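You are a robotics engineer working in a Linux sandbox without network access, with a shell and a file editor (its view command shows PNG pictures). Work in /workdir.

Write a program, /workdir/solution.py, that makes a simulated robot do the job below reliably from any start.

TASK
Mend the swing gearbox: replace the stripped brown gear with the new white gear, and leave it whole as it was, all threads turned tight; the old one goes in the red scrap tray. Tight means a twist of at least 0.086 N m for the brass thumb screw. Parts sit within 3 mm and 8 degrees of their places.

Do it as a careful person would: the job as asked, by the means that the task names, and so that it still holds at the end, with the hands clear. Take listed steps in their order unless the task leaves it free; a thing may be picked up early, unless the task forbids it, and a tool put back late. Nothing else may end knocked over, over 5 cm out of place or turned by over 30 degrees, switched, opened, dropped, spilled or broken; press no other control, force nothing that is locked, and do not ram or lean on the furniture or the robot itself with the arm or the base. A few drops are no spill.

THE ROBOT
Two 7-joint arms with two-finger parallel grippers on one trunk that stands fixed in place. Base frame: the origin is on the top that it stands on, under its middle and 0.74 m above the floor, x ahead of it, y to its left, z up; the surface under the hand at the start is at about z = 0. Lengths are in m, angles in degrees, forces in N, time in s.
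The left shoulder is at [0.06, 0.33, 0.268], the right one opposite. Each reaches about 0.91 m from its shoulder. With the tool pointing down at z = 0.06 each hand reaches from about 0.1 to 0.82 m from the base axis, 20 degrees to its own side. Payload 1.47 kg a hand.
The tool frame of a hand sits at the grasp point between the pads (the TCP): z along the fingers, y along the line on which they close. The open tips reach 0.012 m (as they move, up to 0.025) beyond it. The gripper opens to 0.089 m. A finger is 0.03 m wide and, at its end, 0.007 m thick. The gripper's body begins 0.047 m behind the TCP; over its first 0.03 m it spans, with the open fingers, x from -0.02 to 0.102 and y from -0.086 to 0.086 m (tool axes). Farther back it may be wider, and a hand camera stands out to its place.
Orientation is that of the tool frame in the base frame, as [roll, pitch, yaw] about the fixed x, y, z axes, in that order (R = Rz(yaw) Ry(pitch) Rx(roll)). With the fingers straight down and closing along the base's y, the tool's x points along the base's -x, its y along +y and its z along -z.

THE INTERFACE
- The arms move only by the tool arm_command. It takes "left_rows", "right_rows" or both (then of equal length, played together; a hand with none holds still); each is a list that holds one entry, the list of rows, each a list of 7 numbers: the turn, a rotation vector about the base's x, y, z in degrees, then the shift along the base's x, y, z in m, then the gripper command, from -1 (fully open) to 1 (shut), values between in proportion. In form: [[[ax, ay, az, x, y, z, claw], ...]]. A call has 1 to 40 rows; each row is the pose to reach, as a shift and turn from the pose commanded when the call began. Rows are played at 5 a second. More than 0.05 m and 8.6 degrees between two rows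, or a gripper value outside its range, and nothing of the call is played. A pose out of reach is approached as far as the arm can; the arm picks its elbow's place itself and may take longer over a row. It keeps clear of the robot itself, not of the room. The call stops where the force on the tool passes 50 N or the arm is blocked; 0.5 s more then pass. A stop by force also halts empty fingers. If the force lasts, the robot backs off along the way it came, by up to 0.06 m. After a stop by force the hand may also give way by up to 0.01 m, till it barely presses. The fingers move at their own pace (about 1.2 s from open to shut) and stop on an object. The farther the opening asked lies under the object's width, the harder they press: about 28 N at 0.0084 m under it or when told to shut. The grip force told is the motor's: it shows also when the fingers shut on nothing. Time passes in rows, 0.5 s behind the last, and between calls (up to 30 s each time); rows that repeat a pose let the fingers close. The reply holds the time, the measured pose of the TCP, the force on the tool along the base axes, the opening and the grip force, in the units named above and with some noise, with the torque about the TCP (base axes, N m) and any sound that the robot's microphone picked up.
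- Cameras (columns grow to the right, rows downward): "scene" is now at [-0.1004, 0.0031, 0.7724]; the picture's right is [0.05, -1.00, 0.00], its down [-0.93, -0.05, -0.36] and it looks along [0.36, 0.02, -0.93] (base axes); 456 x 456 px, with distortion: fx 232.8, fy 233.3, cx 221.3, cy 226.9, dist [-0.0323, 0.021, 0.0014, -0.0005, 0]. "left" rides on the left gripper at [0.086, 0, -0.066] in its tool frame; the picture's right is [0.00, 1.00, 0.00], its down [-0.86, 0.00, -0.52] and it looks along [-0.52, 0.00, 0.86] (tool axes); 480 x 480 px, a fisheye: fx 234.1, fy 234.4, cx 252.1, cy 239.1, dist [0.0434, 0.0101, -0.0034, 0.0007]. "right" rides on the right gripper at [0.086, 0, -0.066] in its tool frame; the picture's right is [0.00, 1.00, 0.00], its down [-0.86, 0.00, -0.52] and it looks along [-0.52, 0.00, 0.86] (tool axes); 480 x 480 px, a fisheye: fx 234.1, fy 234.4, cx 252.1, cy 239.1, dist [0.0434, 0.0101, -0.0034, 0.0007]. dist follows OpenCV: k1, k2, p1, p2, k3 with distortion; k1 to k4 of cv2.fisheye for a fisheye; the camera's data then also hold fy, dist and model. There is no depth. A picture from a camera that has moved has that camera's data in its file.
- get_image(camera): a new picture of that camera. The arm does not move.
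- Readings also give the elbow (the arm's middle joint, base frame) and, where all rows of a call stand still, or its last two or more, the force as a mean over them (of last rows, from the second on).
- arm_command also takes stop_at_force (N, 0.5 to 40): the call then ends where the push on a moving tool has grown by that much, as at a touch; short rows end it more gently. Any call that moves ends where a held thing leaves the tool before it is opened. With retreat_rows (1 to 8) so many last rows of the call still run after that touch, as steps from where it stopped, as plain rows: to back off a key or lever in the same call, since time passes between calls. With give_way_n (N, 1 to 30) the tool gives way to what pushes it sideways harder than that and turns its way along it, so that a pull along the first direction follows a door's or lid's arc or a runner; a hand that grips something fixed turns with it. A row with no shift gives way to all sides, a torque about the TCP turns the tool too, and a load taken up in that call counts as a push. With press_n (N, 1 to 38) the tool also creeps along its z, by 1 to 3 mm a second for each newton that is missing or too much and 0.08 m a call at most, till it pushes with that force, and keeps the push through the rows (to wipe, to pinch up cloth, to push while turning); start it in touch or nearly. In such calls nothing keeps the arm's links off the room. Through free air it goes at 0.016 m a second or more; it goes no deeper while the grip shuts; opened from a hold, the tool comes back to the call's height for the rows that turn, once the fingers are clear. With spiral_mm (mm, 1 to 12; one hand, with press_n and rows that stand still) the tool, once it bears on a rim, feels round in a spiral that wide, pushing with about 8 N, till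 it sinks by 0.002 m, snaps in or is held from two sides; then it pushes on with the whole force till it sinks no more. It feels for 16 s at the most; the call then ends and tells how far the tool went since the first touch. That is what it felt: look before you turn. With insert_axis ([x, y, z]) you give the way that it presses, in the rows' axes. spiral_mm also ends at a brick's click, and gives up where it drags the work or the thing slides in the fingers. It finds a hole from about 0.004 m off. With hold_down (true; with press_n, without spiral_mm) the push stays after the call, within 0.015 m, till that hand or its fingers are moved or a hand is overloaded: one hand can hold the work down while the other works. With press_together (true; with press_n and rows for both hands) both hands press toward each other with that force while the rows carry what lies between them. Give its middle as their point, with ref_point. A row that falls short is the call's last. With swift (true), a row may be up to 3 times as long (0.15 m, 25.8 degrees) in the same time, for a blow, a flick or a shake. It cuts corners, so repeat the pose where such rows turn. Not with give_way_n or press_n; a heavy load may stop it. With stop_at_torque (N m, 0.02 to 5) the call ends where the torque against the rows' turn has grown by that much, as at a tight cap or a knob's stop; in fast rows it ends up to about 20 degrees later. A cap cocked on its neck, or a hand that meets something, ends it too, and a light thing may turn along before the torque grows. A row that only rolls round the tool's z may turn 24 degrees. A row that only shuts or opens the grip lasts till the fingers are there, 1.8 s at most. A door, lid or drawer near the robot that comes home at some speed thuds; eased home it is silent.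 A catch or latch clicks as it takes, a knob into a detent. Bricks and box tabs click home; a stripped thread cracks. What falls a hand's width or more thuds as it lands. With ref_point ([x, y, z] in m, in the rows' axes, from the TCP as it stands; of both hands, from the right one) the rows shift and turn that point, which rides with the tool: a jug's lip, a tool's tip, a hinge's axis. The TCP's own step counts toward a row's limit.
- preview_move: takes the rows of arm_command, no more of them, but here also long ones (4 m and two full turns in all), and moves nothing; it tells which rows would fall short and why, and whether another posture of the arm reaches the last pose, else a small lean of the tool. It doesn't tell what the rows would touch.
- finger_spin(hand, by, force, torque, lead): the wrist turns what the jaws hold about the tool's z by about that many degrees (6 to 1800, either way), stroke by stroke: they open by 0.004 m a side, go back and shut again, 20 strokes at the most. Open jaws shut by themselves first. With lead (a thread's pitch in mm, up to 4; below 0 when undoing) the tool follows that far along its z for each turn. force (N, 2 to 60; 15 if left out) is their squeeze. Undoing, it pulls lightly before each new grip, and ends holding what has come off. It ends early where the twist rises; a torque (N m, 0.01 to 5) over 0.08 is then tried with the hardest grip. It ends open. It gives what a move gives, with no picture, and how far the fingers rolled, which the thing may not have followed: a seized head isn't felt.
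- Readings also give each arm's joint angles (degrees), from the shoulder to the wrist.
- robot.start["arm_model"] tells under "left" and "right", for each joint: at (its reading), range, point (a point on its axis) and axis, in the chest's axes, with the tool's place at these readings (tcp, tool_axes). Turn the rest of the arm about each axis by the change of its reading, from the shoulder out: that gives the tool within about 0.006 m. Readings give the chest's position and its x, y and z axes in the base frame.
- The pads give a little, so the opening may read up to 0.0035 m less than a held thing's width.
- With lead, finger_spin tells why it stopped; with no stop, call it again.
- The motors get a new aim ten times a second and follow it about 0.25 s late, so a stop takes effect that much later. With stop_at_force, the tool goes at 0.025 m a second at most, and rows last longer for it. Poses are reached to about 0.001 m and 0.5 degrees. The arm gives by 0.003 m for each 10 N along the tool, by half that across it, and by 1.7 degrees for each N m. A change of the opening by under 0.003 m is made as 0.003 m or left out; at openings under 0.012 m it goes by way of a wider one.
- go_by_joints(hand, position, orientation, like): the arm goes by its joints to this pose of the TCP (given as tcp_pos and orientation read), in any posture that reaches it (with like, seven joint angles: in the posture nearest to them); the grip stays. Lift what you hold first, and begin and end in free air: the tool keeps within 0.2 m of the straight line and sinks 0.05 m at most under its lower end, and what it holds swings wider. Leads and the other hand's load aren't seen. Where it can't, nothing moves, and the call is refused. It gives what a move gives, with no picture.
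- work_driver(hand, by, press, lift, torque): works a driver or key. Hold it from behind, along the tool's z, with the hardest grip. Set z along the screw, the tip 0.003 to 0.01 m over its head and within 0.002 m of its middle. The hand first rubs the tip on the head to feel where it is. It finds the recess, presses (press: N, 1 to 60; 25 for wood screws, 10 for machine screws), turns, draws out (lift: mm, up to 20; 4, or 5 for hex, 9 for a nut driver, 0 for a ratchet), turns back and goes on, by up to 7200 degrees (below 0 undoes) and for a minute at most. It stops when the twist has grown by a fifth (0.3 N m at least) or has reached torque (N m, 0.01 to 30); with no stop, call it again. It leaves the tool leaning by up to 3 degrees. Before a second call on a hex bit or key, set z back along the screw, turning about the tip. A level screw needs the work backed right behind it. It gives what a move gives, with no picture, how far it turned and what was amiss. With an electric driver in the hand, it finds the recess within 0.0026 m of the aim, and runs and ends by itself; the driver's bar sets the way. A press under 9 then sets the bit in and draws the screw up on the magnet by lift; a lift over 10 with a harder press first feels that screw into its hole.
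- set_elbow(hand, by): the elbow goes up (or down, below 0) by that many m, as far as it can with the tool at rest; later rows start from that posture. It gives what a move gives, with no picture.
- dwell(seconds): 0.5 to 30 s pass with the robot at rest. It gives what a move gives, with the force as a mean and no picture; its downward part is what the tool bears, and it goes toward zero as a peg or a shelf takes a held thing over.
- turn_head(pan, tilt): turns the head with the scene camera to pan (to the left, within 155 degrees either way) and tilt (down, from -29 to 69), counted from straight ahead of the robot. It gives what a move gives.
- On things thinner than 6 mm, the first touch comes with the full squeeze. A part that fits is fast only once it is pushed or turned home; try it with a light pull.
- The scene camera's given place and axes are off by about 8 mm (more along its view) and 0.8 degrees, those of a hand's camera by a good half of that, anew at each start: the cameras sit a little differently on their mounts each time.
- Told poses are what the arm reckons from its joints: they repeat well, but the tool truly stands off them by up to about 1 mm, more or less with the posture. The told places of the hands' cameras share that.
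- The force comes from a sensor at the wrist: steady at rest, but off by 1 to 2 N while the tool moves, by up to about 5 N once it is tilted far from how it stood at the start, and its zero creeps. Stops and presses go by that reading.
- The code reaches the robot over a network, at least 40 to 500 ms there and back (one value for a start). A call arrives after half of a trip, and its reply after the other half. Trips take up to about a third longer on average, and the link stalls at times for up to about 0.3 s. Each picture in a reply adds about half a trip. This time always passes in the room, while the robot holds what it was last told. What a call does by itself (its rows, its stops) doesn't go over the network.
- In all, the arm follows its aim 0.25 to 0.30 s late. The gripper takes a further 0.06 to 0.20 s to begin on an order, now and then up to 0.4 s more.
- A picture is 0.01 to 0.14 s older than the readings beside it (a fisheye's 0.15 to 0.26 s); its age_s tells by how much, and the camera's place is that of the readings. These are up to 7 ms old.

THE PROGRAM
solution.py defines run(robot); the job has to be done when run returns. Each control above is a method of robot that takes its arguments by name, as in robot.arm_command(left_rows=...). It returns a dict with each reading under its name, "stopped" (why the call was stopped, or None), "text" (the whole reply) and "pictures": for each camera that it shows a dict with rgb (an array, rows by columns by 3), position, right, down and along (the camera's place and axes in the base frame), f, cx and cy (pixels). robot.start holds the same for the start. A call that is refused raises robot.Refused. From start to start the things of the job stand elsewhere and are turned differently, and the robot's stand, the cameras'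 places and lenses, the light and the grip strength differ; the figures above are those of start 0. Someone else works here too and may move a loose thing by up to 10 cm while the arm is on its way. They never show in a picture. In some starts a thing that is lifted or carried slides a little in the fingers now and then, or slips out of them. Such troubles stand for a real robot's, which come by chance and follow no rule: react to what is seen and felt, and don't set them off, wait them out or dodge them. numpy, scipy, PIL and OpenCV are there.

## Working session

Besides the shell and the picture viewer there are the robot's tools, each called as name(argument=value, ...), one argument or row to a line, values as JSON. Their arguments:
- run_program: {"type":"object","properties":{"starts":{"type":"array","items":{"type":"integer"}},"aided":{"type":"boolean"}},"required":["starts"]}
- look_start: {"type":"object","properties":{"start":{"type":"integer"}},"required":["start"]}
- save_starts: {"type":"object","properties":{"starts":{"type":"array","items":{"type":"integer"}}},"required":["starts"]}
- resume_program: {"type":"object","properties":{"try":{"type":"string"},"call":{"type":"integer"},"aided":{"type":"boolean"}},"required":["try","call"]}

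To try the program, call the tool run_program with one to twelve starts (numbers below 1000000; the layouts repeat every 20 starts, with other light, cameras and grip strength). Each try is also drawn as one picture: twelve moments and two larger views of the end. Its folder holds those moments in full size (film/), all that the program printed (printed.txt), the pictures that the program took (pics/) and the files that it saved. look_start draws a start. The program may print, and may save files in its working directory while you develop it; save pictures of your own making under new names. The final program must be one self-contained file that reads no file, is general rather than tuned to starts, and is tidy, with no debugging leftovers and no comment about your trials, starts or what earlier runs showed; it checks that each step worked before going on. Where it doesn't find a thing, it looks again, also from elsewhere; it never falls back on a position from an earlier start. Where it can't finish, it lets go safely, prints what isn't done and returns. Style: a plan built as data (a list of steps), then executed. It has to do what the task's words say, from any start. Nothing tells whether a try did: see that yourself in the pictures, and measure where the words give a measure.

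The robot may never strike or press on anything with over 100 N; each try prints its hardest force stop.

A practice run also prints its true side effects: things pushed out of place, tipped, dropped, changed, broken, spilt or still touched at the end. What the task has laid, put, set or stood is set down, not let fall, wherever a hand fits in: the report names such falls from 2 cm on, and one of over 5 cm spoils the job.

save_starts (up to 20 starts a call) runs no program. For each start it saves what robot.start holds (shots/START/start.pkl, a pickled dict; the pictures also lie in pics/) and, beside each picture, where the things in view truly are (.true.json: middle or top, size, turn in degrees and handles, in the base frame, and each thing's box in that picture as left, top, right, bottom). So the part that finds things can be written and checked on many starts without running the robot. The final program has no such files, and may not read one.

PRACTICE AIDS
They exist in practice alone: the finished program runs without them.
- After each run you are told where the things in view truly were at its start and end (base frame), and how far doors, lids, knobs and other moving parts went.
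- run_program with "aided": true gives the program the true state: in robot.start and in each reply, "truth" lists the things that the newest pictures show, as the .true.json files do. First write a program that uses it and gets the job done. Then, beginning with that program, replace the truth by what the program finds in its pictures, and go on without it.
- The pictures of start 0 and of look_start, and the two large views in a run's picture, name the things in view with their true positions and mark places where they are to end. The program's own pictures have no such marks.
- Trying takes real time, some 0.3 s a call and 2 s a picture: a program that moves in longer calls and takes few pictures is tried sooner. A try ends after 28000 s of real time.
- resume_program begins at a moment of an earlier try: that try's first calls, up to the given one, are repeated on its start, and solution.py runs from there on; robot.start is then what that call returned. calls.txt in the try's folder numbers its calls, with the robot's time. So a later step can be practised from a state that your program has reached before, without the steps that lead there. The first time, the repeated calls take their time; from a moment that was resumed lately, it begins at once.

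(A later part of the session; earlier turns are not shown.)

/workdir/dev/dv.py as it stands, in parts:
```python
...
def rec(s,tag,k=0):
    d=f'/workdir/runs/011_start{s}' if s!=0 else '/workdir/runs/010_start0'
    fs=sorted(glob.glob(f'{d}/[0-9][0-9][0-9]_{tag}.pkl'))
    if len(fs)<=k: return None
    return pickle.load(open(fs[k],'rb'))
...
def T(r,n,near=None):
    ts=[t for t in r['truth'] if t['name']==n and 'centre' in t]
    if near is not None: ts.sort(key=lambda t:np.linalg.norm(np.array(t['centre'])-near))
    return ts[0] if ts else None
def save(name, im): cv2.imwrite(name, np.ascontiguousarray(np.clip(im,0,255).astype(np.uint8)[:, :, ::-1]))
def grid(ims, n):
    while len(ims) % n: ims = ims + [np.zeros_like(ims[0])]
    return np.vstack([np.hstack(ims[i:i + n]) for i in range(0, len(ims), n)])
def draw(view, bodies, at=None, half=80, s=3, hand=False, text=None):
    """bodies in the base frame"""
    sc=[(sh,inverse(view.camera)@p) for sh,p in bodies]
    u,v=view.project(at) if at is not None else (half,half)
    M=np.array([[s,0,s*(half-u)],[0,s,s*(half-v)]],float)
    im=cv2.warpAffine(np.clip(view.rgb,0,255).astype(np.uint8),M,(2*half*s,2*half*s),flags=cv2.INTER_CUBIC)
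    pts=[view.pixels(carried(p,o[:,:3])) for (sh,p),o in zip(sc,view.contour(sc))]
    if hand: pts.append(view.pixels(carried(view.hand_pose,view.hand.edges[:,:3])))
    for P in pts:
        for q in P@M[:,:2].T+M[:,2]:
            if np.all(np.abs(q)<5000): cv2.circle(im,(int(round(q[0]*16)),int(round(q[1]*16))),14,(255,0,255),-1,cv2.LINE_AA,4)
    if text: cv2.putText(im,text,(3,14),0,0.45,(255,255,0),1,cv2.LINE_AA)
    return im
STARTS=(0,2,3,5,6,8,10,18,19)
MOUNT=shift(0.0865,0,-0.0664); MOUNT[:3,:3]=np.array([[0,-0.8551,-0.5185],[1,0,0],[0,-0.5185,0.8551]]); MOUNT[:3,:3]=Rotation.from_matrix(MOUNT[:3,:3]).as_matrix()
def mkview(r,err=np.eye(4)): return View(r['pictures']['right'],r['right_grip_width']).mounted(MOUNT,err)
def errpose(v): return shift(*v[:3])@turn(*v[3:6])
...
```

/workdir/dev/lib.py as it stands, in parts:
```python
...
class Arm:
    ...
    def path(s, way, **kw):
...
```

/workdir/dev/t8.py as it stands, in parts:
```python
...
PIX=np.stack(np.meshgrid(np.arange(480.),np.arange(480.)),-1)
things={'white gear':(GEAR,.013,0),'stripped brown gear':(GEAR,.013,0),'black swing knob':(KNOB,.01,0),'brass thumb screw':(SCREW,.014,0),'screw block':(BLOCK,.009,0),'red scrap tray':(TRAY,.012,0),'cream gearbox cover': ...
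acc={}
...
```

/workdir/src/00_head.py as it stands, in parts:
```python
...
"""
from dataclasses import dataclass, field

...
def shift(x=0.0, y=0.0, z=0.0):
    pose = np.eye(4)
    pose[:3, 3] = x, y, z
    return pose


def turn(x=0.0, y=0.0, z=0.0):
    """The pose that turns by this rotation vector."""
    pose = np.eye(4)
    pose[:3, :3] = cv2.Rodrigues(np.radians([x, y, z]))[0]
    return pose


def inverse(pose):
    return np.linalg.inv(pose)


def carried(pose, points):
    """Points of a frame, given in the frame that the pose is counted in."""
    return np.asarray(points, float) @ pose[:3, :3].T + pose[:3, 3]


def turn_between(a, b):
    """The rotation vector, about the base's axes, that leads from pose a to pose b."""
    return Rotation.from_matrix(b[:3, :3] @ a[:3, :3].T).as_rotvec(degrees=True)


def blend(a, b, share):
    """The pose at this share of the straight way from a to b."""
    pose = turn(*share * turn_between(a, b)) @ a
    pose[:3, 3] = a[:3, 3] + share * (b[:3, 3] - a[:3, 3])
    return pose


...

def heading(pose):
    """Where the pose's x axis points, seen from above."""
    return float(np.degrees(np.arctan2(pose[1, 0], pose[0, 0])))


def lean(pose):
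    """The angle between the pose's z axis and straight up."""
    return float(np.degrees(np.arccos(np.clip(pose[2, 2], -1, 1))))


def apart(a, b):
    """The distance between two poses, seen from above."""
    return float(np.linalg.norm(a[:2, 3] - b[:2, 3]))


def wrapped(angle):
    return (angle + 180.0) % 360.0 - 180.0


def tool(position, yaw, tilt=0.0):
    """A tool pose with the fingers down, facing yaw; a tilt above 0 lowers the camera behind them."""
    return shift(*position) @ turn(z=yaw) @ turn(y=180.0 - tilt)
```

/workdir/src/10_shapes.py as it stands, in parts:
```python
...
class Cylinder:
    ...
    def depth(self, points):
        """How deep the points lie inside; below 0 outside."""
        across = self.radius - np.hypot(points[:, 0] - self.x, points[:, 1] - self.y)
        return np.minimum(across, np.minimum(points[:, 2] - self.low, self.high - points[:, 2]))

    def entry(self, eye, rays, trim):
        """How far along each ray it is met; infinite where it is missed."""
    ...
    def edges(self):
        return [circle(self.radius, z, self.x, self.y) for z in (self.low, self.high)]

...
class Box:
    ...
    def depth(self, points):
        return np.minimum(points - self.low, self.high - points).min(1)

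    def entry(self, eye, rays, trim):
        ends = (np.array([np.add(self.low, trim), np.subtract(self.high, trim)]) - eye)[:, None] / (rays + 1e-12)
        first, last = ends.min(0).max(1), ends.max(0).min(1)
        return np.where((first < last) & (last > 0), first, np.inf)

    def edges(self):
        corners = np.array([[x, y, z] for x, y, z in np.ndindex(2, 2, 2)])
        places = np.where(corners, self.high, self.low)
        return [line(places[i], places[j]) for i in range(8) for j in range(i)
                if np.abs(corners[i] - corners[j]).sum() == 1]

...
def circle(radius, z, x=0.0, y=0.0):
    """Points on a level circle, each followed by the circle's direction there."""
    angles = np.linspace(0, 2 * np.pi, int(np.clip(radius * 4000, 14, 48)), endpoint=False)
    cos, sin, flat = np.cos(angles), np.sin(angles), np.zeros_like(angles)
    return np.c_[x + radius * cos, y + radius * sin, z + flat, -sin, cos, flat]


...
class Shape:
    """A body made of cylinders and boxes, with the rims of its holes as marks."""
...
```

View /workdir/v/a.png

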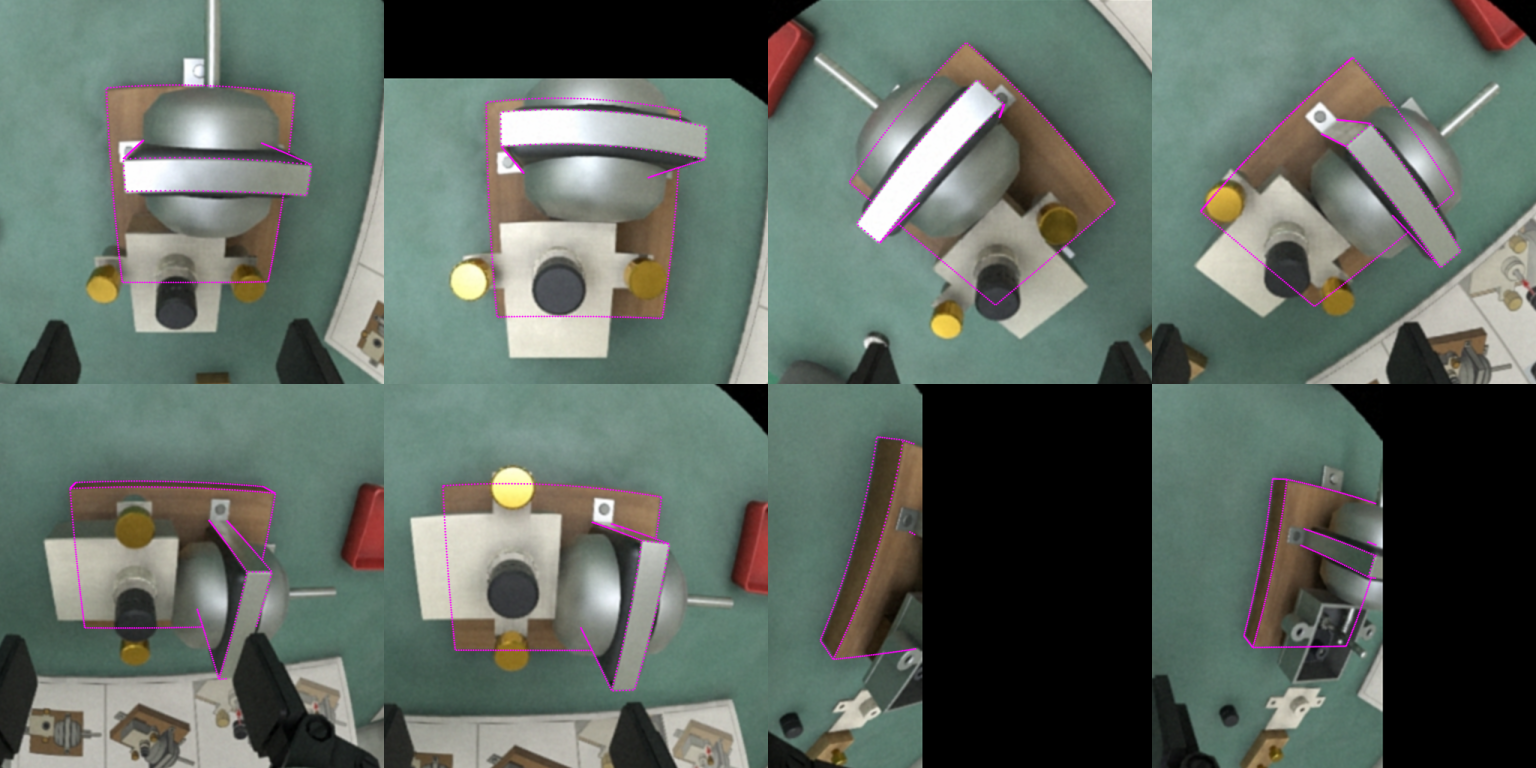

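```bash
cd /workdir; python - <<'E'
s=open('src/00_head.py').read()
i=s.index('def tool(')
s=s[:i]+'''def tool(stance):
    """The tool's pose for a stance (x, y, z, yaw, tilt).

    The fingers point down and the camera rides behind them, facing yaw. A tilt above 0 lowers the camera.
    """
    return shift(*stance[:3]) @ turn(z=stance[3]) @ turn(y=180.0 - stance[4])


def raised(stance, by):
    return stance + np.array([0, 0, by, 0, 0])


def ramp(value, low, high):
    return np.clip((value - low) / (high - low), 0, 1)

'''
i=s.index('def blend('); j=s.index('def heading(')
s=s[:i]+s[j:]
open('src/00_head.py','w').write(s)

s=open('src/10_shapes.py').read()
s+='''    def depth(self, pose, points):
        """How deep the points lie inside the body at this pose; below 0 outside."""
        points = carried(inverse(pose), points)
        return np.max([solid.depth(points) for solid in self.solids], axis=0)

    def points(self, pose):
        return carried(pose, self.edges[:, :3])


def gap_between(a, b):
    """The room between two bodies, each a shape with its pose; below 0 where they overlap."""
    return -max(a[0].depth(a[1], b[0].points(b[1])).max(), b[0].depth(b[1], a[0].points(a[1])).max())

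'''
open('src/10_shapes.py','w').write(s)
E
cat > src/15_things.py <<'E'

# ---------------------------------------------------------------------------- the hand and the things

WIDEST = 0.089
SHOULDER = np.array([0.06, -0.33])


def tip_reach(opening):
    """How far the fingertips stand beyond the TCP at this opening."""
    return float(np.interp(opening, [0, 0.012, 0.026, 0.035, 0.05, WIDEST], [0.0245, 0.0253, 0.0253, 0.0246, 0.023, 0.0124]))


@lru_cache(maxsize=None)
def _hand_shape(opening, whole):
    tip, gap = tip_reach(opening), opening / 2
    solids = [Box((-0.02, -0.06, -0.09), (0.032, 0.06, -0.043))]
    for inner, outer, end in ((0, 0.0075, tip), (0.004, 0.02, tip - 0.02), (0.004, 0.044, tip - 0.042)):
        solids += [Box((-0.015, gap + inner, -0.06), (0.015, gap + outer, end)),
                   Box((-0.015, -gap - outer, -0.06), (0.015, -gap - inner, end))]
    if whole:
        solids += [Box((0, -0.028, -0.11), (0.102, 0.028, -0.047)), Cylinder(0.056, -0.17, -0.077), Cylinder(0.06, -0.26, -0.17)]
    return Shape(solids)


def hand_shape(opening, whole=False):
    """The hand in the tool frame: the whole of it, or only what its own camera sees."""
    return _hand_shape(round(opening, 3), whole)


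@dataclass
class Hold:
    """A round section of a part for the pads: its middle on the axis, its width, and how far the tips reach past."""
    height: float
    width: float
    depth: float


@dataclass
class Kind:
    """What a thing is like. Its frame stands at the foot of its axis, z up."""
    shape: Shape
    colour: str
    height: float
    radius: float
    rests: tuple = (0,)        # the leans at which it stays lying
    holds: tuple = ()          # the first is the one for fitting it
    round: bool = True
    rights_itself: float = 0   # let go at up to this lean, it comes to stand

    def resting(self, lean_angle, azimuth=0.0):
        """Its pose on the ground, with the middle of its axis over the origin and its top leaning to azimuth."""
        pose = turn(z=azimuth) @ turn(y=lean_angle) @ shift(z=-self.height / 2)
        lift = self.height / 2 if lean_angle % 180 == 0 else -self.shape.points(pose)[:, 2].min()
        return shift(z=lift) @ pose

    def middle(self, pose):
        return carried(pose, [0, 0, self.height / 2])


def gear_kind(colour, hub):
    shape = Shape([Cylinder(0.0127, 0.0002, 0.0096), Cylinder(hub / 2, 0.0096, 0.026)],
                  [circle(0.0034, 0.026), circle(0.0034, 0.0002)])
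    return Kind(shape, colour, 0.026, 0.014, (0, 90, 109, 180), (Hold(0.021, hub, 0.0045), Hold(0.005, 0.025, 0.004)),
                rights_itself=25)


EAR = 0.04           # from the shaft to each screw
PITCH = 0.0008
THREAD_TURNS = 5.6
BLOCK_HOLE = 0.022   # from the screw block's middle to each hole

NEW_GEAR = gear_kind("pale", 0.014)
OLD_GEAR = gear_kind("brown", 0.0133)
KNOB = Kind(Shape([Cylinder(0.0098, 0.0012, 0.0196)], [circle(0.0034, 0.0012)]),
            "dark", 0.02, 0.012, (0, 90, 180), (Hold(0.01, 0.0198, 0.0085),), rights_itself=20)
SCREW = Kind(Shape([Cylinder(0.002, 0.001, 0.0082), Cylinder(0.0049, 0.0082, 0.0164), Cylinder(0.0087, 0.0164, 0.0278)]),
             "brass", 0.028, 0.012, (0, 67, 180), (Hold(0.022, 0.018, 0.0055),))
COVER = Kind(Shape([Box((-0.028, -0.0503, 0), (0.028, 0.0237, 0.003)), Box((-0.0482, -0.009, 0), (0.0482, 0.009, 0.003)),
                    Cylinder(0.012, 0.003, 0.017)],
                   [circle(0.0033, 0.017), circle(0.0026, 0.003, -EAR), circle(0.0026, 0.003, EAR)]),
             "pale", 0.017, 0.045, holds=(Hold(0.01, 0.0235, 0.0058),), round=False)
BLOCK = Kind(Shape([Box((-0.04, -0.02, 0), (0.04, 0.02, 0.018))],
                   [circle(0.0027, 0.018, -BLOCK_HOLE), circle(0.0027, 0.018, BLOCK_HOLE)]),
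             "wood", 0.018, 0.035, round=False)
TRAY = Kind(Shape([Box((-0.05, -0.04, 0), (0.05, 0.04, 0.024))]), "red", 0.024, 0.05, round=False)
TRAY_WALLS = Shape([Box((-0.05, -0.04, 0), (0.05, 0.04, 0.004)),
                    Box((-0.05, -0.04, 0), (-0.046, 0.04, 0.024)), Box((0.046, -0.04, 0), (0.05, 0.04, 0.024)),
                    Box((-0.05, -0.04, 0), (0.05, -0.036, 0.024)), Box((-0.05, 0.036, 0), (0.05, 0.04, 0.024))])

# The gearbox's frame stands on the bench under the long shaft, x along the screws, y toward the motor.
STAND = Shape([Box((-0.045, -0.0448, 0), (0.0797, 0.1053, 0.022)), Box((-0.0216, 0.055, 0.022), (0.0586, 0.069, 0.1006))])
WORKS = Shape([Box((-0.028, -0.05, 0.022), (0.028, 0.024, 0.055)), Cylinder(0.003, 0.055, 0.106),
               Box((-0.028, -0.05, 0.055), (0.028, -0.047, 0.0715)), Box((-0.028, 0.021, 0.055), (0.028, 0.024, 0.0715)),
               Box((-0.048, -0.008, 0.055), (-0.025, 0.008, 0.0715)), Box((0.025, -0.008, 0.055), (0.048, 0.008, 0.0715)),
               Box((-0.028, -0.05, 0.055), (-0.025, 0.024, 0.0715)), Box((0.025, -0.05, 0.055), (0.028, 0.024, 0.0715)),
               Box((-0.004, 0.025, 0.022), (0.041, 0.036, 0.082)), Box((-0.014, 0.036, 0.022), (0.051, 0.098, 0.094)),
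               Box((0.015, 0.098, 0.057), (0.022, 0.16, 0.065))])
SHAFT_TOP = 0.106


@dataclass(eq=False)
class Thing:
    name: str
    kind: Kind
    seat: np.ndarray = None    # its place in the gearbox's frame
    pose: np.ndarray = None    # where it was last known to be
    nest: str = "loose"        # "seat", "block", "hand" or "loose"
    firm: bool = False         # pressed on or screwed in

    @property
    def body(self):
        return (TRAY_WALLS if self.kind is TRAY else self.kind.shape), self.pose

E
sed -i 's/^from dataclasses import dataclass, field/from dataclasses import dataclass\nfrom functools import cached_property, lru_cache/' src/00_head.py
cat > src/20_view.py <<'E'

# ---------------------------------------------------------------------------- pictures

CELL = 0.002
CORNER = np.array([0.0, -0.64])
GRID = CORNER + CELL * np.stack(np.meshgrid(np.arange(360), np.arange(560), indexing="ij"), axis=-1)
GRID_HEIGHT = 0.01


def cells(points):
    """The index of the bench's grid under each point."""
    index = np.rint((np.asarray(points)[..., :2] - CORNER) / CELL).astype(int)
    return tuple(np.moveaxis(np.clip(index, 0, np.subtract(GRID.shape[:2], 1)), -1, 0))


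def level(xy, z):
    return np.concatenate([xy, np.full((*xy.shape[:-1], 1), z)], axis=-1)


def camera_pose(picture):
    pose = shift(*picture["position"])
    pose[:3, :3] = Rotation.from_matrix(np.c_[picture["right"], picture["down"], picture["along"]]).as_matrix()
    return pose


def sample(image, pixels):
    pixels = pixels.astype(np.float32)
    return cv2.remap(image, pixels[..., 0], pixels[..., 1], cv2.INTER_LINEAR)


class View:
    """A picture of the hand's fisheye camera.

    The mount is where the camera is meant to sit on the tool; the error is how far it sits off that.
    """

    def __init__(self, picture, opening, mount, error):
        self.rgb = cv2.GaussianBlur(picture["rgb"].astype(np.float32), (0, 0), 0.7)
        self.focal = np.array([picture["f"], picture["fy"]])
        self.centre = np.array([picture["cx"], picture["cy"]])
        self.lens = np.asarray(picture["dist"], float)
        self.told = camera_pose(picture)
        self.tool = self.told @ inverse(mount)
        self.hand = hand_shape(opening)
        self.correct(error)

    def correct(self, error):
        self.camera = self.told @ error
        self.to_camera = inverse(self.camera)

    def _bent(self, angle):
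        return angle * np.polyval([*self.lens[::-1], 1.0], angle ** 2)

    def pixels(self, points):
        """The pixels of points that are given in the camera's frame."""
        aside = np.maximum(np.linalg.norm(points[..., :2], axis=-1, keepdims=True), 1e-9)
        angle = np.minimum(np.arctan2(aside, points[..., 2:]), 1.6)
        return self.centre + self.focal * points[..., :2] * self._bent(angle) / aside

    def project(self, points):
        return self.pixels(carried(self.to_camera, points))

    def shows(self, points, hand_margin=0.0):
        """Which of these points of the camera's frame lie well within the picture and clear of the hand."""
        pixels = self.pixels(points)
        shown = np.all((pixels > 5) & (pixels < np.subtract(self.rgb.shape[1::-1], 6)), axis=-1)
        shown &= np.linalg.norm((pixels - self.centre) / self.focal, axis=-1) < 1.08
        shown[shown] = self.hand.entry(self.to_camera @ self.tool, points[shown], -hand_margin) > 1
        return shown

    @cached_property
    def shown(self):
        """Which cells of the bench's grid the picture shows."""
        return self.shows(carried(self.to_camera, level(GRID, GRID_HEIGHT)), 0.002)

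    @cached_property
    def colours(self):
        """For each colour, how well each pixel fits it. Colours are judged against the green of the mat."""
        tones = np.log(self.rgb + 2)
        near = self.shown & (np.abs(GRID[..., 0] - 0.27) < 0.17) & (np.abs(GRID[..., 1] + 0.05) < 0.45)
        bench = sample(tones, self.project(level(GRID, GRID_HEIGHT)))[near if near.sum() > 500 else self.shown]
        green = bench[:, 1] - bench[:, 0]
        tones = tones - np.median(bench[np.abs(green - np.percentile(green, 88)) < 0.06], axis=0)
        light, red, yellow = tones.mean(-1), tones[..., 0] - tones[..., 1], tones[..., 1] - tones[..., 2]
        mat = 1 - ramp(np.hypot(red, yellow), 0.07, 0.15)
        grey = (1 - mat) * ramp(red, 0.42, 0.34) * ramp(np.abs(yellow), 0.24, 0.16)
        return {
            "mat": mat * ramp(light, -1.3, -1.0),
            "pale": grey * ramp(light, -0.75, -0.25),
            "dark": np.maximum(grey * ramp(light, -0.05, -0.3), ramp(light, -0.8, -1.1) * ramp(yellow, 0.3, 0.2)),
            "brass": ramp(yellow, 0.42, 0.58) * ramp(red, 0.8, 0.7),
            "wood": ramp(red, 0.28, 0.36) * ramp(red, 0.62, 0.54) * ramp(yellow, 0.12, 0.2) * ramp(yellow, 0.6, 0.5),
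            "brown": ramp(red, 0.4, 0.5) * ramp(yellow, 0.28, 0.42),
            "red": ramp(red, 0.6, 0.85) * ramp(yellow, 0.45, 0.3),
        }

    def top(self, colour, z=GRID_HEIGHT):
        """How well the picture fits a colour over the bench's grid, taken at height z."""
        return sample(self.colours[colour], self.project(level(GRID, z))) * self.shown

    def contour(self, scene, around=()):
        """For each body of a scene in the camera's frame: its edge points in sight, with their directions."""
        blockers = [*scene, *((shape, self.to_camera @ pose) for shape, pose in around)]
        found = []
        for shape, pose in scene:
            outline = shape.outline(inverse(pose)[:3, 3])
            points = carried(pose, outline[:, :3])
            seen = self.shows(points, 0.0005)
            for other, other_pose in blockers:
                seen &= other.entry(other_pose, points, 0.00005) > 1
            found.append(outline[seen])
        return found

    def normals(self, outline, pose):
        """The pixels of outline points, and the picture's direction across the outline at each."""
        pixels = self.pixels(carried(pose, outline[:, :3]))
        along = self.pixels(carried(pose, outline[:, :3] + 1e-4 * outline[:, 3:])) - pixels
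        along /= np.maximum(np.linalg.norm(along, axis=1, keepdims=True), 1e-9)
        return pixels, along[:, ::-1] * (1, -1)

    def contrast(self, pixels, normals, offsets):
        """The change of colour per pixel across each outline point, at these offsets from it."""
        def colours(at):
            spots = pixels[:, None] + normals[:, None] * at[None, :, None]
            beside = normals[:, None, ::-1] * (0.8, -0.8)
            return sample(self.rgb, spots + beside) + sample(self.rgb, spots - beside)
        return np.linalg.norm(colours(offsets + 0.6) - colours(offsets - 0.6), axis=-1) / 2.4


@dataclass
class Fit:
    values: np.ndarray
    support: float = 0.0   # the share of the outline that lies on an edge
    count: int = 0         # the number of outline points in sight


def nearest_edges(view, pixels, normals, reach):
    """For each outline point: the offset of the likeliest edge within about reach pixels, and its weight."""
    offsets = np.arange(-2 * reach - 1, 2 * reach + 1.01, 0.5)
    contrast = view.contrast(pixels, normals, offsets)
    before, here, after = contrast[:, :-2], contrast[:, 1:-1], contrast[:, 2:]
    merit = np.where((here > before) & (here >= after), here / (here + 12), 0.0)
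    merit *= np.exp(-0.5 * (offsets[1:-1] / reach) ** 2)
    best = np.arange(len(pixels)), merit.argmax(1)
    fine = 0.25 * (after - before)[best] / np.maximum((2 * here - before - after)[best], 1e-6)
    weight = np.where(merit[best] > 0, ramp(here[best], 2, 9), 0.0)
    return offsets[1:-1][best[1]] + np.clip(fine, -0.25, 0.25), weight


def fit_outline(views, scene, start, spread, reaches=(3, 2, 1.5, 1, 1), around=()):
    """Moves the values from start till the outlines of scene(values, view) lie on the views' edges.

    The scene is a list of shapes with their poses in the camera's frame. Spread tells how far each
    value may be off. The bodies around, given in the base frame, only hide things.
    """
    start, spread = np.array(start, float), np.array(spread, float)
    fit = Fit(start)
    for reach in reaches:
        slopes, gaps, weights = [], [], []
        for view in views:
            bodies = scene(fit.values, view)
            nudged = [scene(fit.values + 0.01 * step, view) for step in np.diag(spread)]
            for index, outline in enumerate(view.contour(bodies, around)):
                if len(outline):
                    pixels, normals = view.normals(outline, bodies[index][1])
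                    moves = [view.pixels(carried(other[index][1], outline[:, :3])) - pixels for other in nudged]
                    gap, weight = nearest_edges(view, pixels, normals, reach)
                    slopes.append(100 * np.sum(np.array(moves) * normals, axis=-1).T)
                    gaps.append(gap)
                    weights.append(weight)
        if not gaps:
            return Fit(fit.values)
        slope, gap, weight = np.vstack(slopes), np.concatenate(gaps), np.concatenate(weights)
        step = np.zeros(len(start))
        for _ in range(6):
            trust = weight / (1 + ((gap - slope @ step) / (0.5 * reach)) ** 2) ** 2
            normal = slope.T @ (slope * trust[:, None]) + np.eye(len(start))
            step = np.linalg.solve(normal, slope.T @ (gap * trust) - (fit.values - start) / spread)
        fit = Fit(fit.values + step * spread, float(np.mean(weight * (np.abs(gap - slope @ step) < 0.8))), len(gap))
    return fit


def fit_pose(views, kind, pose, spread, around=(), reaches=(3, 2, 1.5, 1, 1)):
    """Refines a thing's pose: shifts along and turns about the base's axes, within spread. Gives the pose and the fit."""
    middle = shift(*kind.middle(pose))
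    rest = inverse(middle) @ pose
    free = np.nonzero(spread)[0]

    def placed(values):
        change = np.zeros(6)
        change[free] = values
        return shift(*change[:3]) @ middle @ turn(*change[3:]) @ rest

    fit = fit_outline(views, lambda values, view: [(kind.shape, view.to_camera @ placed(values))],
                      np.zeros(len(free)), np.array(spread)[free], reaches, around)
    return placed(fit.values), fit

E
cat > src/30_bench.py <<'E'

# ---------------------------------------------------------------------------- what is known of the bench

@dataclass
class Sighting:
    merit: float
    pose: np.ndarray
    nest: str = "loose"


class Bench:
    """The things on the bench and the room between them, as the pictures showed them."""

    def __init__(self):
        self.knob = Thing("knob", KNOB, shift(z=0.095))
        self.screws = [Thing("near screw", SCREW, shift(-EAR, 0, 0.067)), Thing("far screw", SCREW, shift(EAR, 0, 0.067))]
        self.cover = Thing("cover", COVER, shift(z=0.072))
        self.old_gear = Thing("brown gear", OLD_GEAR, shift(z=0.056))
        self.new_gear = Thing("white gear", NEW_GEAR, shift(z=0.056))
        self.block = Thing("screw block", BLOCK)
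        self.tray = Thing("scrap tray", TRAY)
        self.things = [self.knob, *self.screws, self.cover, self.old_gear, self.new_gear, self.block, self.tray]
        self.gearbox = None
        self.open_ground = np.zeros(GRID.shape[:2], bool)
        self.clutter = np.zeros(GRID.shape[:2])

    def seat_of(self, part):
        return self.gearbox @ part.seat

    def holes(self):
        """The poses of screws that stand in the block."""
        return [self.block.pose @ shift(side * BLOCK_HOLE, 0, 0.01) for side in (-1, 1)]

    def bodies(self, but=()):
        fixed = [] if self.gearbox is None else [(STAND, self.gearbox), (WORKS, self.gearbox)]
        return fixed + [thing.body for thing in self.things
                        if thing.pose is not None and thing.nest != "hand" and thing not in but]

    def note(self, thing, sighting):
        """Takes in where a thing was seen. Screws that stand in the block go along with it."""
        if thing is self.block and thing.pose is not None:
            if abs(wrapped(heading(sighting.pose) - heading(thing.pose))) > 90:
                sighting.pose = sighting.pose @ turn(z=180)
            for screw in self.screws:
                if screw.nest == "block":
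                    screw.pose = sighting.pose @ inverse(thing.pose) @ screw.pose
        thing.pose, thing.nest = sighting.pose, sighting.nest

    # -- room

    def map_out(self, views):
        """Marks what these views show as bare mat, and gives everything unknown a height.

        Small things count as 3 cm high. What fills the far side is the leaflet, whose face leans back.
        """
        for view in views:
            self.open_ground |= ndimage.binary_opening(view.top("mat", 0) > 0.6, iterations=2)
        for shape, pose in self.bodies():
            footprint = np.zeros(GRID.shape[:2], np.uint8)
            cv2.fillConvexPoly(footprint, cv2.convexHull(np.c_[cells(shape.points(pose))[::-1]].astype(np.int32)), 1)
            self.open_ground |= ndimage.binary_dilation(footprint, iterations=8)
        taken = ndimage.binary_opening(~self.open_ground, iterations=2)
        wide = ndimage.binary_opening(taken, np.ones((35, 35))) & (GRID[..., 0] > 0.3)
        tall = ndimage.binary_dilation(wide, np.ones((3, 3)), iterations=12, mask=taken)
        behind = CELL * np.cumsum(tall, axis=0) * tall
        self.clutter = ndimage.maximum_filter(np.maximum(0.03 * taken, np.minimum(2.8 * behind, 0.275)), size=7)

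    def room(self, bodies, but=()):
        """The least room that these bodies leave to all that stands on the bench."""
        least = 0.05
        for body in bodies:
            points = body[0].points(body[1])
            under = self.clutter[cells(points)]
            least = min(least, (points[:, 2] - under)[under > 0].min(initial=least))
            low, high = points.min(0) - least, points.max(0) + least
            for other in self.bodies(but):
                corners = other[0].points(other[1])
                if np.all(corners.max(0) > low) and np.all(corners.min(0) < high):
                    least = min(least, gap_between(body, other))
        return least

    def bare_around(self, but=()):
        """For each cell, how far the nearest thing is."""
        taken = (self.clutter > 0).astype(np.uint8)
        for shape, pose in self.bodies(but):
            cv2.fillConvexPoly(taken, cv2.convexHull(np.c_[cells(shape.points(pose))[::-1]].astype(np.int32)), 1)
        return CELL * ndimage.distance_transform_edt(taken == 0)

    # -- finding things

    def find_gearbox(self, view):
        """A rough pose: a dark knob between two brass heads, over a pale cover. Gives a merit too."""
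        def around(colour, z):
            return cv2.GaussianBlur(view.top(colour, z), (0, 0), 0.004 / CELL)
        brass, dark, pale = around("brass", 0.095), around("dark", 0.115), around("pale", 0.075)
        places = GRID[dark > 0.4]
        best = Sighting(0.0, None)
        for angle in range(-180, 180, 3) if len(places) else ():
            def at(x, y):
                return cells(places + carried(turn(z=angle), [x, y, 0])[:2])
            merit = dark[at(0, 0)] * brass[at(-EAR, 0)] * brass[at(EAR, 0)] * pale[at(-0.018, -0.04)] * pale[at(0.018, -0.04)]
            if merit.max() > best.merit:
                best = Sighting(float(merit.max()), shift(*places[merit.argmax()]) @ turn(z=angle))
        return best

    def measure_gearbox(self, views):
        """Fits the closed gearbox and the camera's error on its mount to views from several sides."""
        parts = [self.knob, self.cover, *self.screws]

        def error(values):
            return shift(*values[3:6]) @ turn(*values[6:])

        def scene(values, view):
            box = inverse(view.told @ error(values)) @ shift(*values[:2]) @ turn(z=values[2])
            return [(STAND, box), *((part.kind.shape, box @ part.seat) for part in parts)]

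        start = [*self.gearbox[:2, 3], heading(self.gearbox), *np.zeros(6)]
        spread = [0.008, 0.008, 4, 0.005, 0.005, 0.005, 0.6, 0.6, 0.6]
        fit = fit_outline(views, scene, start, spread, (14, 12, 10, 8, 6, 4, 3, 2, 1.5, 1, 1), [(WORKS, self.gearbox)])
        self.set_gearbox(shift(*fit.values[:2]) @ turn(z=fit.values[2]))
        return error(fit.values), fit.support

    def set_gearbox(self, pose):
        self.gearbox = pose
        for part in (self.knob, self.cover, self.old_gear, *self.screws):
            part.pose, part.nest, part.firm = self.seat_of(part), "seat", part.kind in (KNOB, SCREW)

    def find(self, thing, view):
        """The likeliest sighting of a thing in a view, or None."""
        around = self.bodies(but=[thing])
        sightings = [self._in_nest(thing, view, pose, nest, around) for pose, nest in self._nests(thing)]
        for place in self._peaks(thing.kind, view):
            sightings += self._loose(thing, view, place, around)
        sightings = [seen for seen in sightings if seen is not None and not self._is_other(thing, seen.pose)]
        if thing.pose is not None:
            for seen in sightings:
                seen.merit -= min(apart(seen.pose, thing.pose), 0.3)
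        return max(sightings, key=lambda seen: seen.merit, default=None)

    def _nests(self, thing):
        nests = [] if thing.seat is None else [(self.seat_of(thing), "seat")]
        if thing.kind is SCREW:
            nests += [(self.seat_of(thing) @ shift(z=PITCH * THREAD_TURNS), "seat")]
            nests += [(hole, "block") for hole in self.holes()]
        return nests

    def _is_other(self, thing, pose):
        """Whether something else is known to be there."""
        middle = thing.kind.middle(pose)
        if self.clutter[cells(middle)] > 0 and thing.pose is not None:
            return True
        return any(other is not thing and other.nest != "hand" and other.pose is not None
                   and other.kind.colour == thing.kind.colour
                   and other.kind.shape.depth(other.pose, middle[None])[0] > -0.003 for other in self.things)

    def _in_nest(self, thing, view, pose, nest, around):
        if np.linalg.norm(pose[:3, 3] - view.camera[:3, 3]) > 0.2:
            return None
        kind = thing.kind
        spread = (0.0003, 0.0003, 0.002, 0, 0, 0) if kind.round else (0.001, 0.001, 0.001, 0, 0, 3)
        found, fit = fit_pose([view], kind, pose, spread, around, (4, 3, 2, 1.5, 1, 1))
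        share = self._colour_share(view, kind, found, around)
        if fit.count < 25 or fit.support < 0.35 or share < 0.45 or np.linalg.norm(found[:3, 3] - pose[:3, 3]) > 0.004:
            return None
        return Sighting(fit.support + share + 0.3, found, nest)

    @staticmethod
    def _colour_share(view, kind, pose, around):
        """How much of what would show of a thing at this pose has its colour."""
        corners = kind.shape.points(view.to_camera @ pose)
        pairs = np.random.default_rng(0).integers(len(corners), size=(2, 400))
        points = corners[pairs].mean(0)
        reach = kind.shape.entry(view.to_camera @ pose, points)
        seen = np.isfinite(reach) & view.shows(points)
        for shape, other in around:
            seen &= shape.entry(view.to_camera @ other, points) > reach
        if seen.sum() < 60:
            return 0.0
        return float(sample(view.colours[kind.colour], view.pixels(points[seen])[None]).mean())

    @staticmethod
    def _peaks(kind, view):
        """Places of the grid where a patch of the thing's colour and size stands out."""
        colour = view.top(kind.colour)
        size = 0.6 * kind.radius / CELL
        response = cv2.GaussianBlur(colour, (0, 0), size) - cv2.GaussianBlur(colour, (0, 0), 2.5 * size)
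        peaks = (response == ndimage.maximum_filter(response, int(3 * size))) & (response > 0.1)
        return GRID[peaks][np.argsort(-response[peaks])[:14]]

    def _loose(self, thing, view, place, around):
        """Sightings near a place of the grid, one for each way in which the thing may rest there."""
        kind, eye = thing.kind, view.camera[:3, 3]
        ray = np.append(place, GRID_HEIGHT) - eye
        ground = 0.0
        if kind.holds:
            reach = min(shape.entry(shift(*-eye) @ pose, ray[None])[0] for shape, pose in around)
            ground = eye[2] + reach * ray[2] if np.isfinite(reach) else 0.0

        def on_ray(spot, z):
            return eye[:2] + (spot - eye[:2]) * (eye[2] - z) / (eye[2] - GRID_HEIGHT)

        half = int((1.5 * kind.radius + 0.018) / CELL * eye[2] / max(eye[2] - ground, 0.05))
        slack = int((0.4 * kind.radius + 0.006) / CELL)
        steps = CELL * np.arange(-half - slack, half + slack + 1)
        patch = level(place + np.stack(np.meshgrid(steps, steps, indexing="ij"), axis=-1), GRID_HEIGHT)
        shown = view.shows(carried(view.to_camera, patch), 0.001)
        colour, mat = (sample(view.colours[name], view.project(patch)) * shown for name in (kind.colour, "mat"))
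        rays = (patch[slack:-slack, slack:-slack] - eye).reshape(-1, 3)
        sightings = []
        for lean_angle in kind.rests:
            if kind is SCREW and lean_angle == 0:
                continue
            trials = []
            for azimuth in (0,) if kind.round and lean_angle % 180 == 0 else range(0, 360, 15):
                rest = shift(z=ground) @ kind.resting(lean_angle, azimuth)
                height = kind.middle(rest)[2]
                inner = np.isfinite(kind.shape.entry(shift(*-eye) @ shift(*on_ray(place, height)) @ rest, rays))
                inner = inner.reshape(2 * half + 1, -1).astype(np.float32)
                ring = cv2.dilate(inner, np.ones((7, 7))) - inner
                if inner.sum() and ring.sum():
                    match = cv2.matchTemplate(colour, inner / inner.sum() - ring / ring.sum(), cv2.TM_CCORR)
                    i, j = np.unravel_index(match.argmax(), match.shape)
                    on_mat = np.sum(mat[i:i + len(ring), j:j + len(ring)] * ring) / ring.sum()
                    if match[i, j] > 0.3 and (ground > 0 or on_mat > 0.2):
                        spot = on_ray(place + CELL * np.array([i - slack, j - slack]), height)
                        trials.append((float(match[i, j]), shift(*spot) @ rest))
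            for match, pose in sorted(trials, key=lambda trial: -trial[0])[:3]:
                spread = (0.003, 0.003, 0, 0, 0, 0 if kind.round and lean_angle % 180 == 0 else 10)
                pose, fit = fit_pose([view], kind, pose, spread, around, (4, 3, 2, 1.5, 1, 1))
                if fit.count >= 20 and fit.support > 0.3:
                    sightings.append(Sighting(match + fit.support, pose))
        return sightings

E
python - <<'E'
s=open('/workdir/dev/dv.py').read()
s=s.replace("View(r['pictures']['right'],r['right_grip_width']).mounted(MOUNT,err)","View(r['pictures']['right'],r['right_grip_width'],MOUNT,err)")
s=s.replace("view.pixels(carried(view.hand_pose,view.hand.edges[:,:3]))","view.project(view.hand.points(view.tool))")
open('/workdir/dev/dv.py','w').write(s)
E
cat > dev/t11.py <<'E'
import sys; sys.path.insert(0,'dev')
from dv import *
import time
out={}; ims=[]
for s in STARTS:
    t0=time.time(); b=Bench(); r=rec(s,'survey'); v=mkview(r); G=np.array(T(r,'black swing knob')['centre'])
    g=b.find_gearbox(v); t1=time.time()
    b.set_gearbox(g.pose)
    vs=[mkview(rec(s,f'cal{i}')) for i in range(6)]
    err,sup=b.measure_gearbox(vs); out[s]=(err,b.gearbox)
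    print(s,'rough',round(g.merit,2),np.round((g.pose[:2,3]-G[:2])*1000),heading(g.pose).__round__(1),'fine',np.round((b.gearbox[:2,3]-G[:2])*1000,2),round(heading(b.gearbox),2),round(sup,2),np.round(err[:3,3]*1000,1),np.round(turn_between(np.eye(4),err),2),round(t1-t0,1),round(time.time()-t1,1))
    v.correct(err)
    for w in vs: w.correct(err)
    for th,nm in ((b.new_gear,'white gear'),(b.block,'screw block')):
        t1=time.time(); f=b.find(th,v); t=T(r,nm)
        print('    ',nm,None if f is None else (round(f.merit,2),np.round((th.kind.middle(f.pose)-t['centre'])*1000,1),round(lean(f.pose)),round(heading(f.pose),1)),round(time.time()-t1,1))
        if f: b.note(th,f)
    b.map_out([v]+vs)
    ims.append(np.dstack([np.clip(b.clutter*900,0,255),b.open_ground*120,np.clip(b.bare_around()*2500,0,255)])[::-1,::-1])
pickle.dump(out,open('dev/cal2.pkl','wb'))
save('v/a.png',cv2.resize(grid(ims,3),None,fx=0.8,fy=0.8))
E
time python dev/t11.py
```

```text
0 rough 0.55 [-3.  2.] 0.0 fine [-0.27  0.67] -0.0 0.8 [-0.   3.2 -4.7] [0.08 0.52 0.11] 0.4 0.9
     white gear (1.49, array([-0.8,  1.5,  0. ]), 0, 0.0) 1.4
     screw block (1.71, array([-0.2,  2.4,  0. ]), 0, -89.6) 0.2
2 rough 0.74 [3. 4.] 0.0 fine [ 0.16 -0.39] -0.06 0.77 [-1.2  2.8  4.3] [ 0.46 -0.38 -0.11] 0.3 0.9
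     white gear (1.49, array([5.5, 0.3, 0. ]), 180, 180.0) 1.5
     screw block (1.71, array([-0.2,  1.5,  0. ]), 0, -90.0) 0.4
3 rough 0.73 [3. 0.] 0.0 fine [0.77 0.85] -0.07 0.79 [-2.7  3.  -1.5] [ 0.57  0.11 -0.43] 0.3 0.9
     white gear (1.53, array([1.4, 1.9, 0. ]), 0, 0.0) 1.6
     screw block (1.72, array([0.9, 2.6, 0. ]), 0, 90.0) 0.4
5 rough 0.15 [ 1. -8.] 6.0 fine [-1.16  0.28] 0.14 0.81 [-2.   0.9 -2.4] [0.79 0.05 0.08] 0.3 0.9
     white gear (1.74, array([-1.5,  0.3,  0. ]), 0, 0.0) 1.4
     screw block (1.73, array([-1.3,  1.5,  0. ]), 0, 90.1) 0.4
6 rough 0.02 [ 1. -4.] -177.0 fine [ 0.09 -0.18] -179.89 0.34 [ 3.6  1.4 -4.8] [-0.19  0.49  0.33] 0.3 0.9
     white gear (1.69, array([-0.2,  1.3,  0. ]), 0, 0.0) 1.2
     screw block (1.87, array([-0. ,  1.5,  0. ]), 0, 89.8) 0.2
8 rough 0.03 [5. 4.] 3.0 fine [0.64 0.24] 0.04 0.8 [-1.1  2.8 10.3] [ 0.15  0.03 -0.18] 0.3 0.9
     white gear (1.79, array([0.2, 0.3, 0. ]), 0, 0.0) 1.3
     screw block (1.88, array([1.1, 1.3, 0. ]), 0, 90.1) 0.2
10 rough 0.75 [-1. -2.] 0.0 fine [-0.25 -0.06] -0.15 0.81 [ 1.3 -3.1 -0.9] [ 0.03  0.09 -0.23] 0.3 0.9
     white gear (1.72, array([-0.5,  1.9,  0. ]), 0, 0.0) 1.3
     screw block (1.7, array([-0.3,  2.2,  0. ]), 0, 90.1) 0.4
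18 rough 0.65 [-1. -2.] 0.0 fine [0.05 0.54] 0.28 0.79 [-1.9  3.3 -8.4] [ 0.26  0.74 -0.51] 0.3 0.9
     white gear (1.58, array([-0.1,  2. ,  0. ]), 0, 0.0) 1.5
     screw block (1.69, array([1. , 2.8, 0. ]), 0, 90.8) 0.3
19 rough 0.77 [1. 0.] 0.0 fine [0.11 0.02] -0.2 0.81 [-1.2  0.5 -1.9] [ 0.1   0.33 -0.27] 0.3 0.9
     white gear (1.7, array([-0.1,  0.3,  0. ]), 0, 0.0) 1.5
     screw block (1.71, array([0.3, 1.2, 0. ]), 0, 90.1) 0.3
real	0m35.949s
user	0m38.707s
sys	0m0.435s
```

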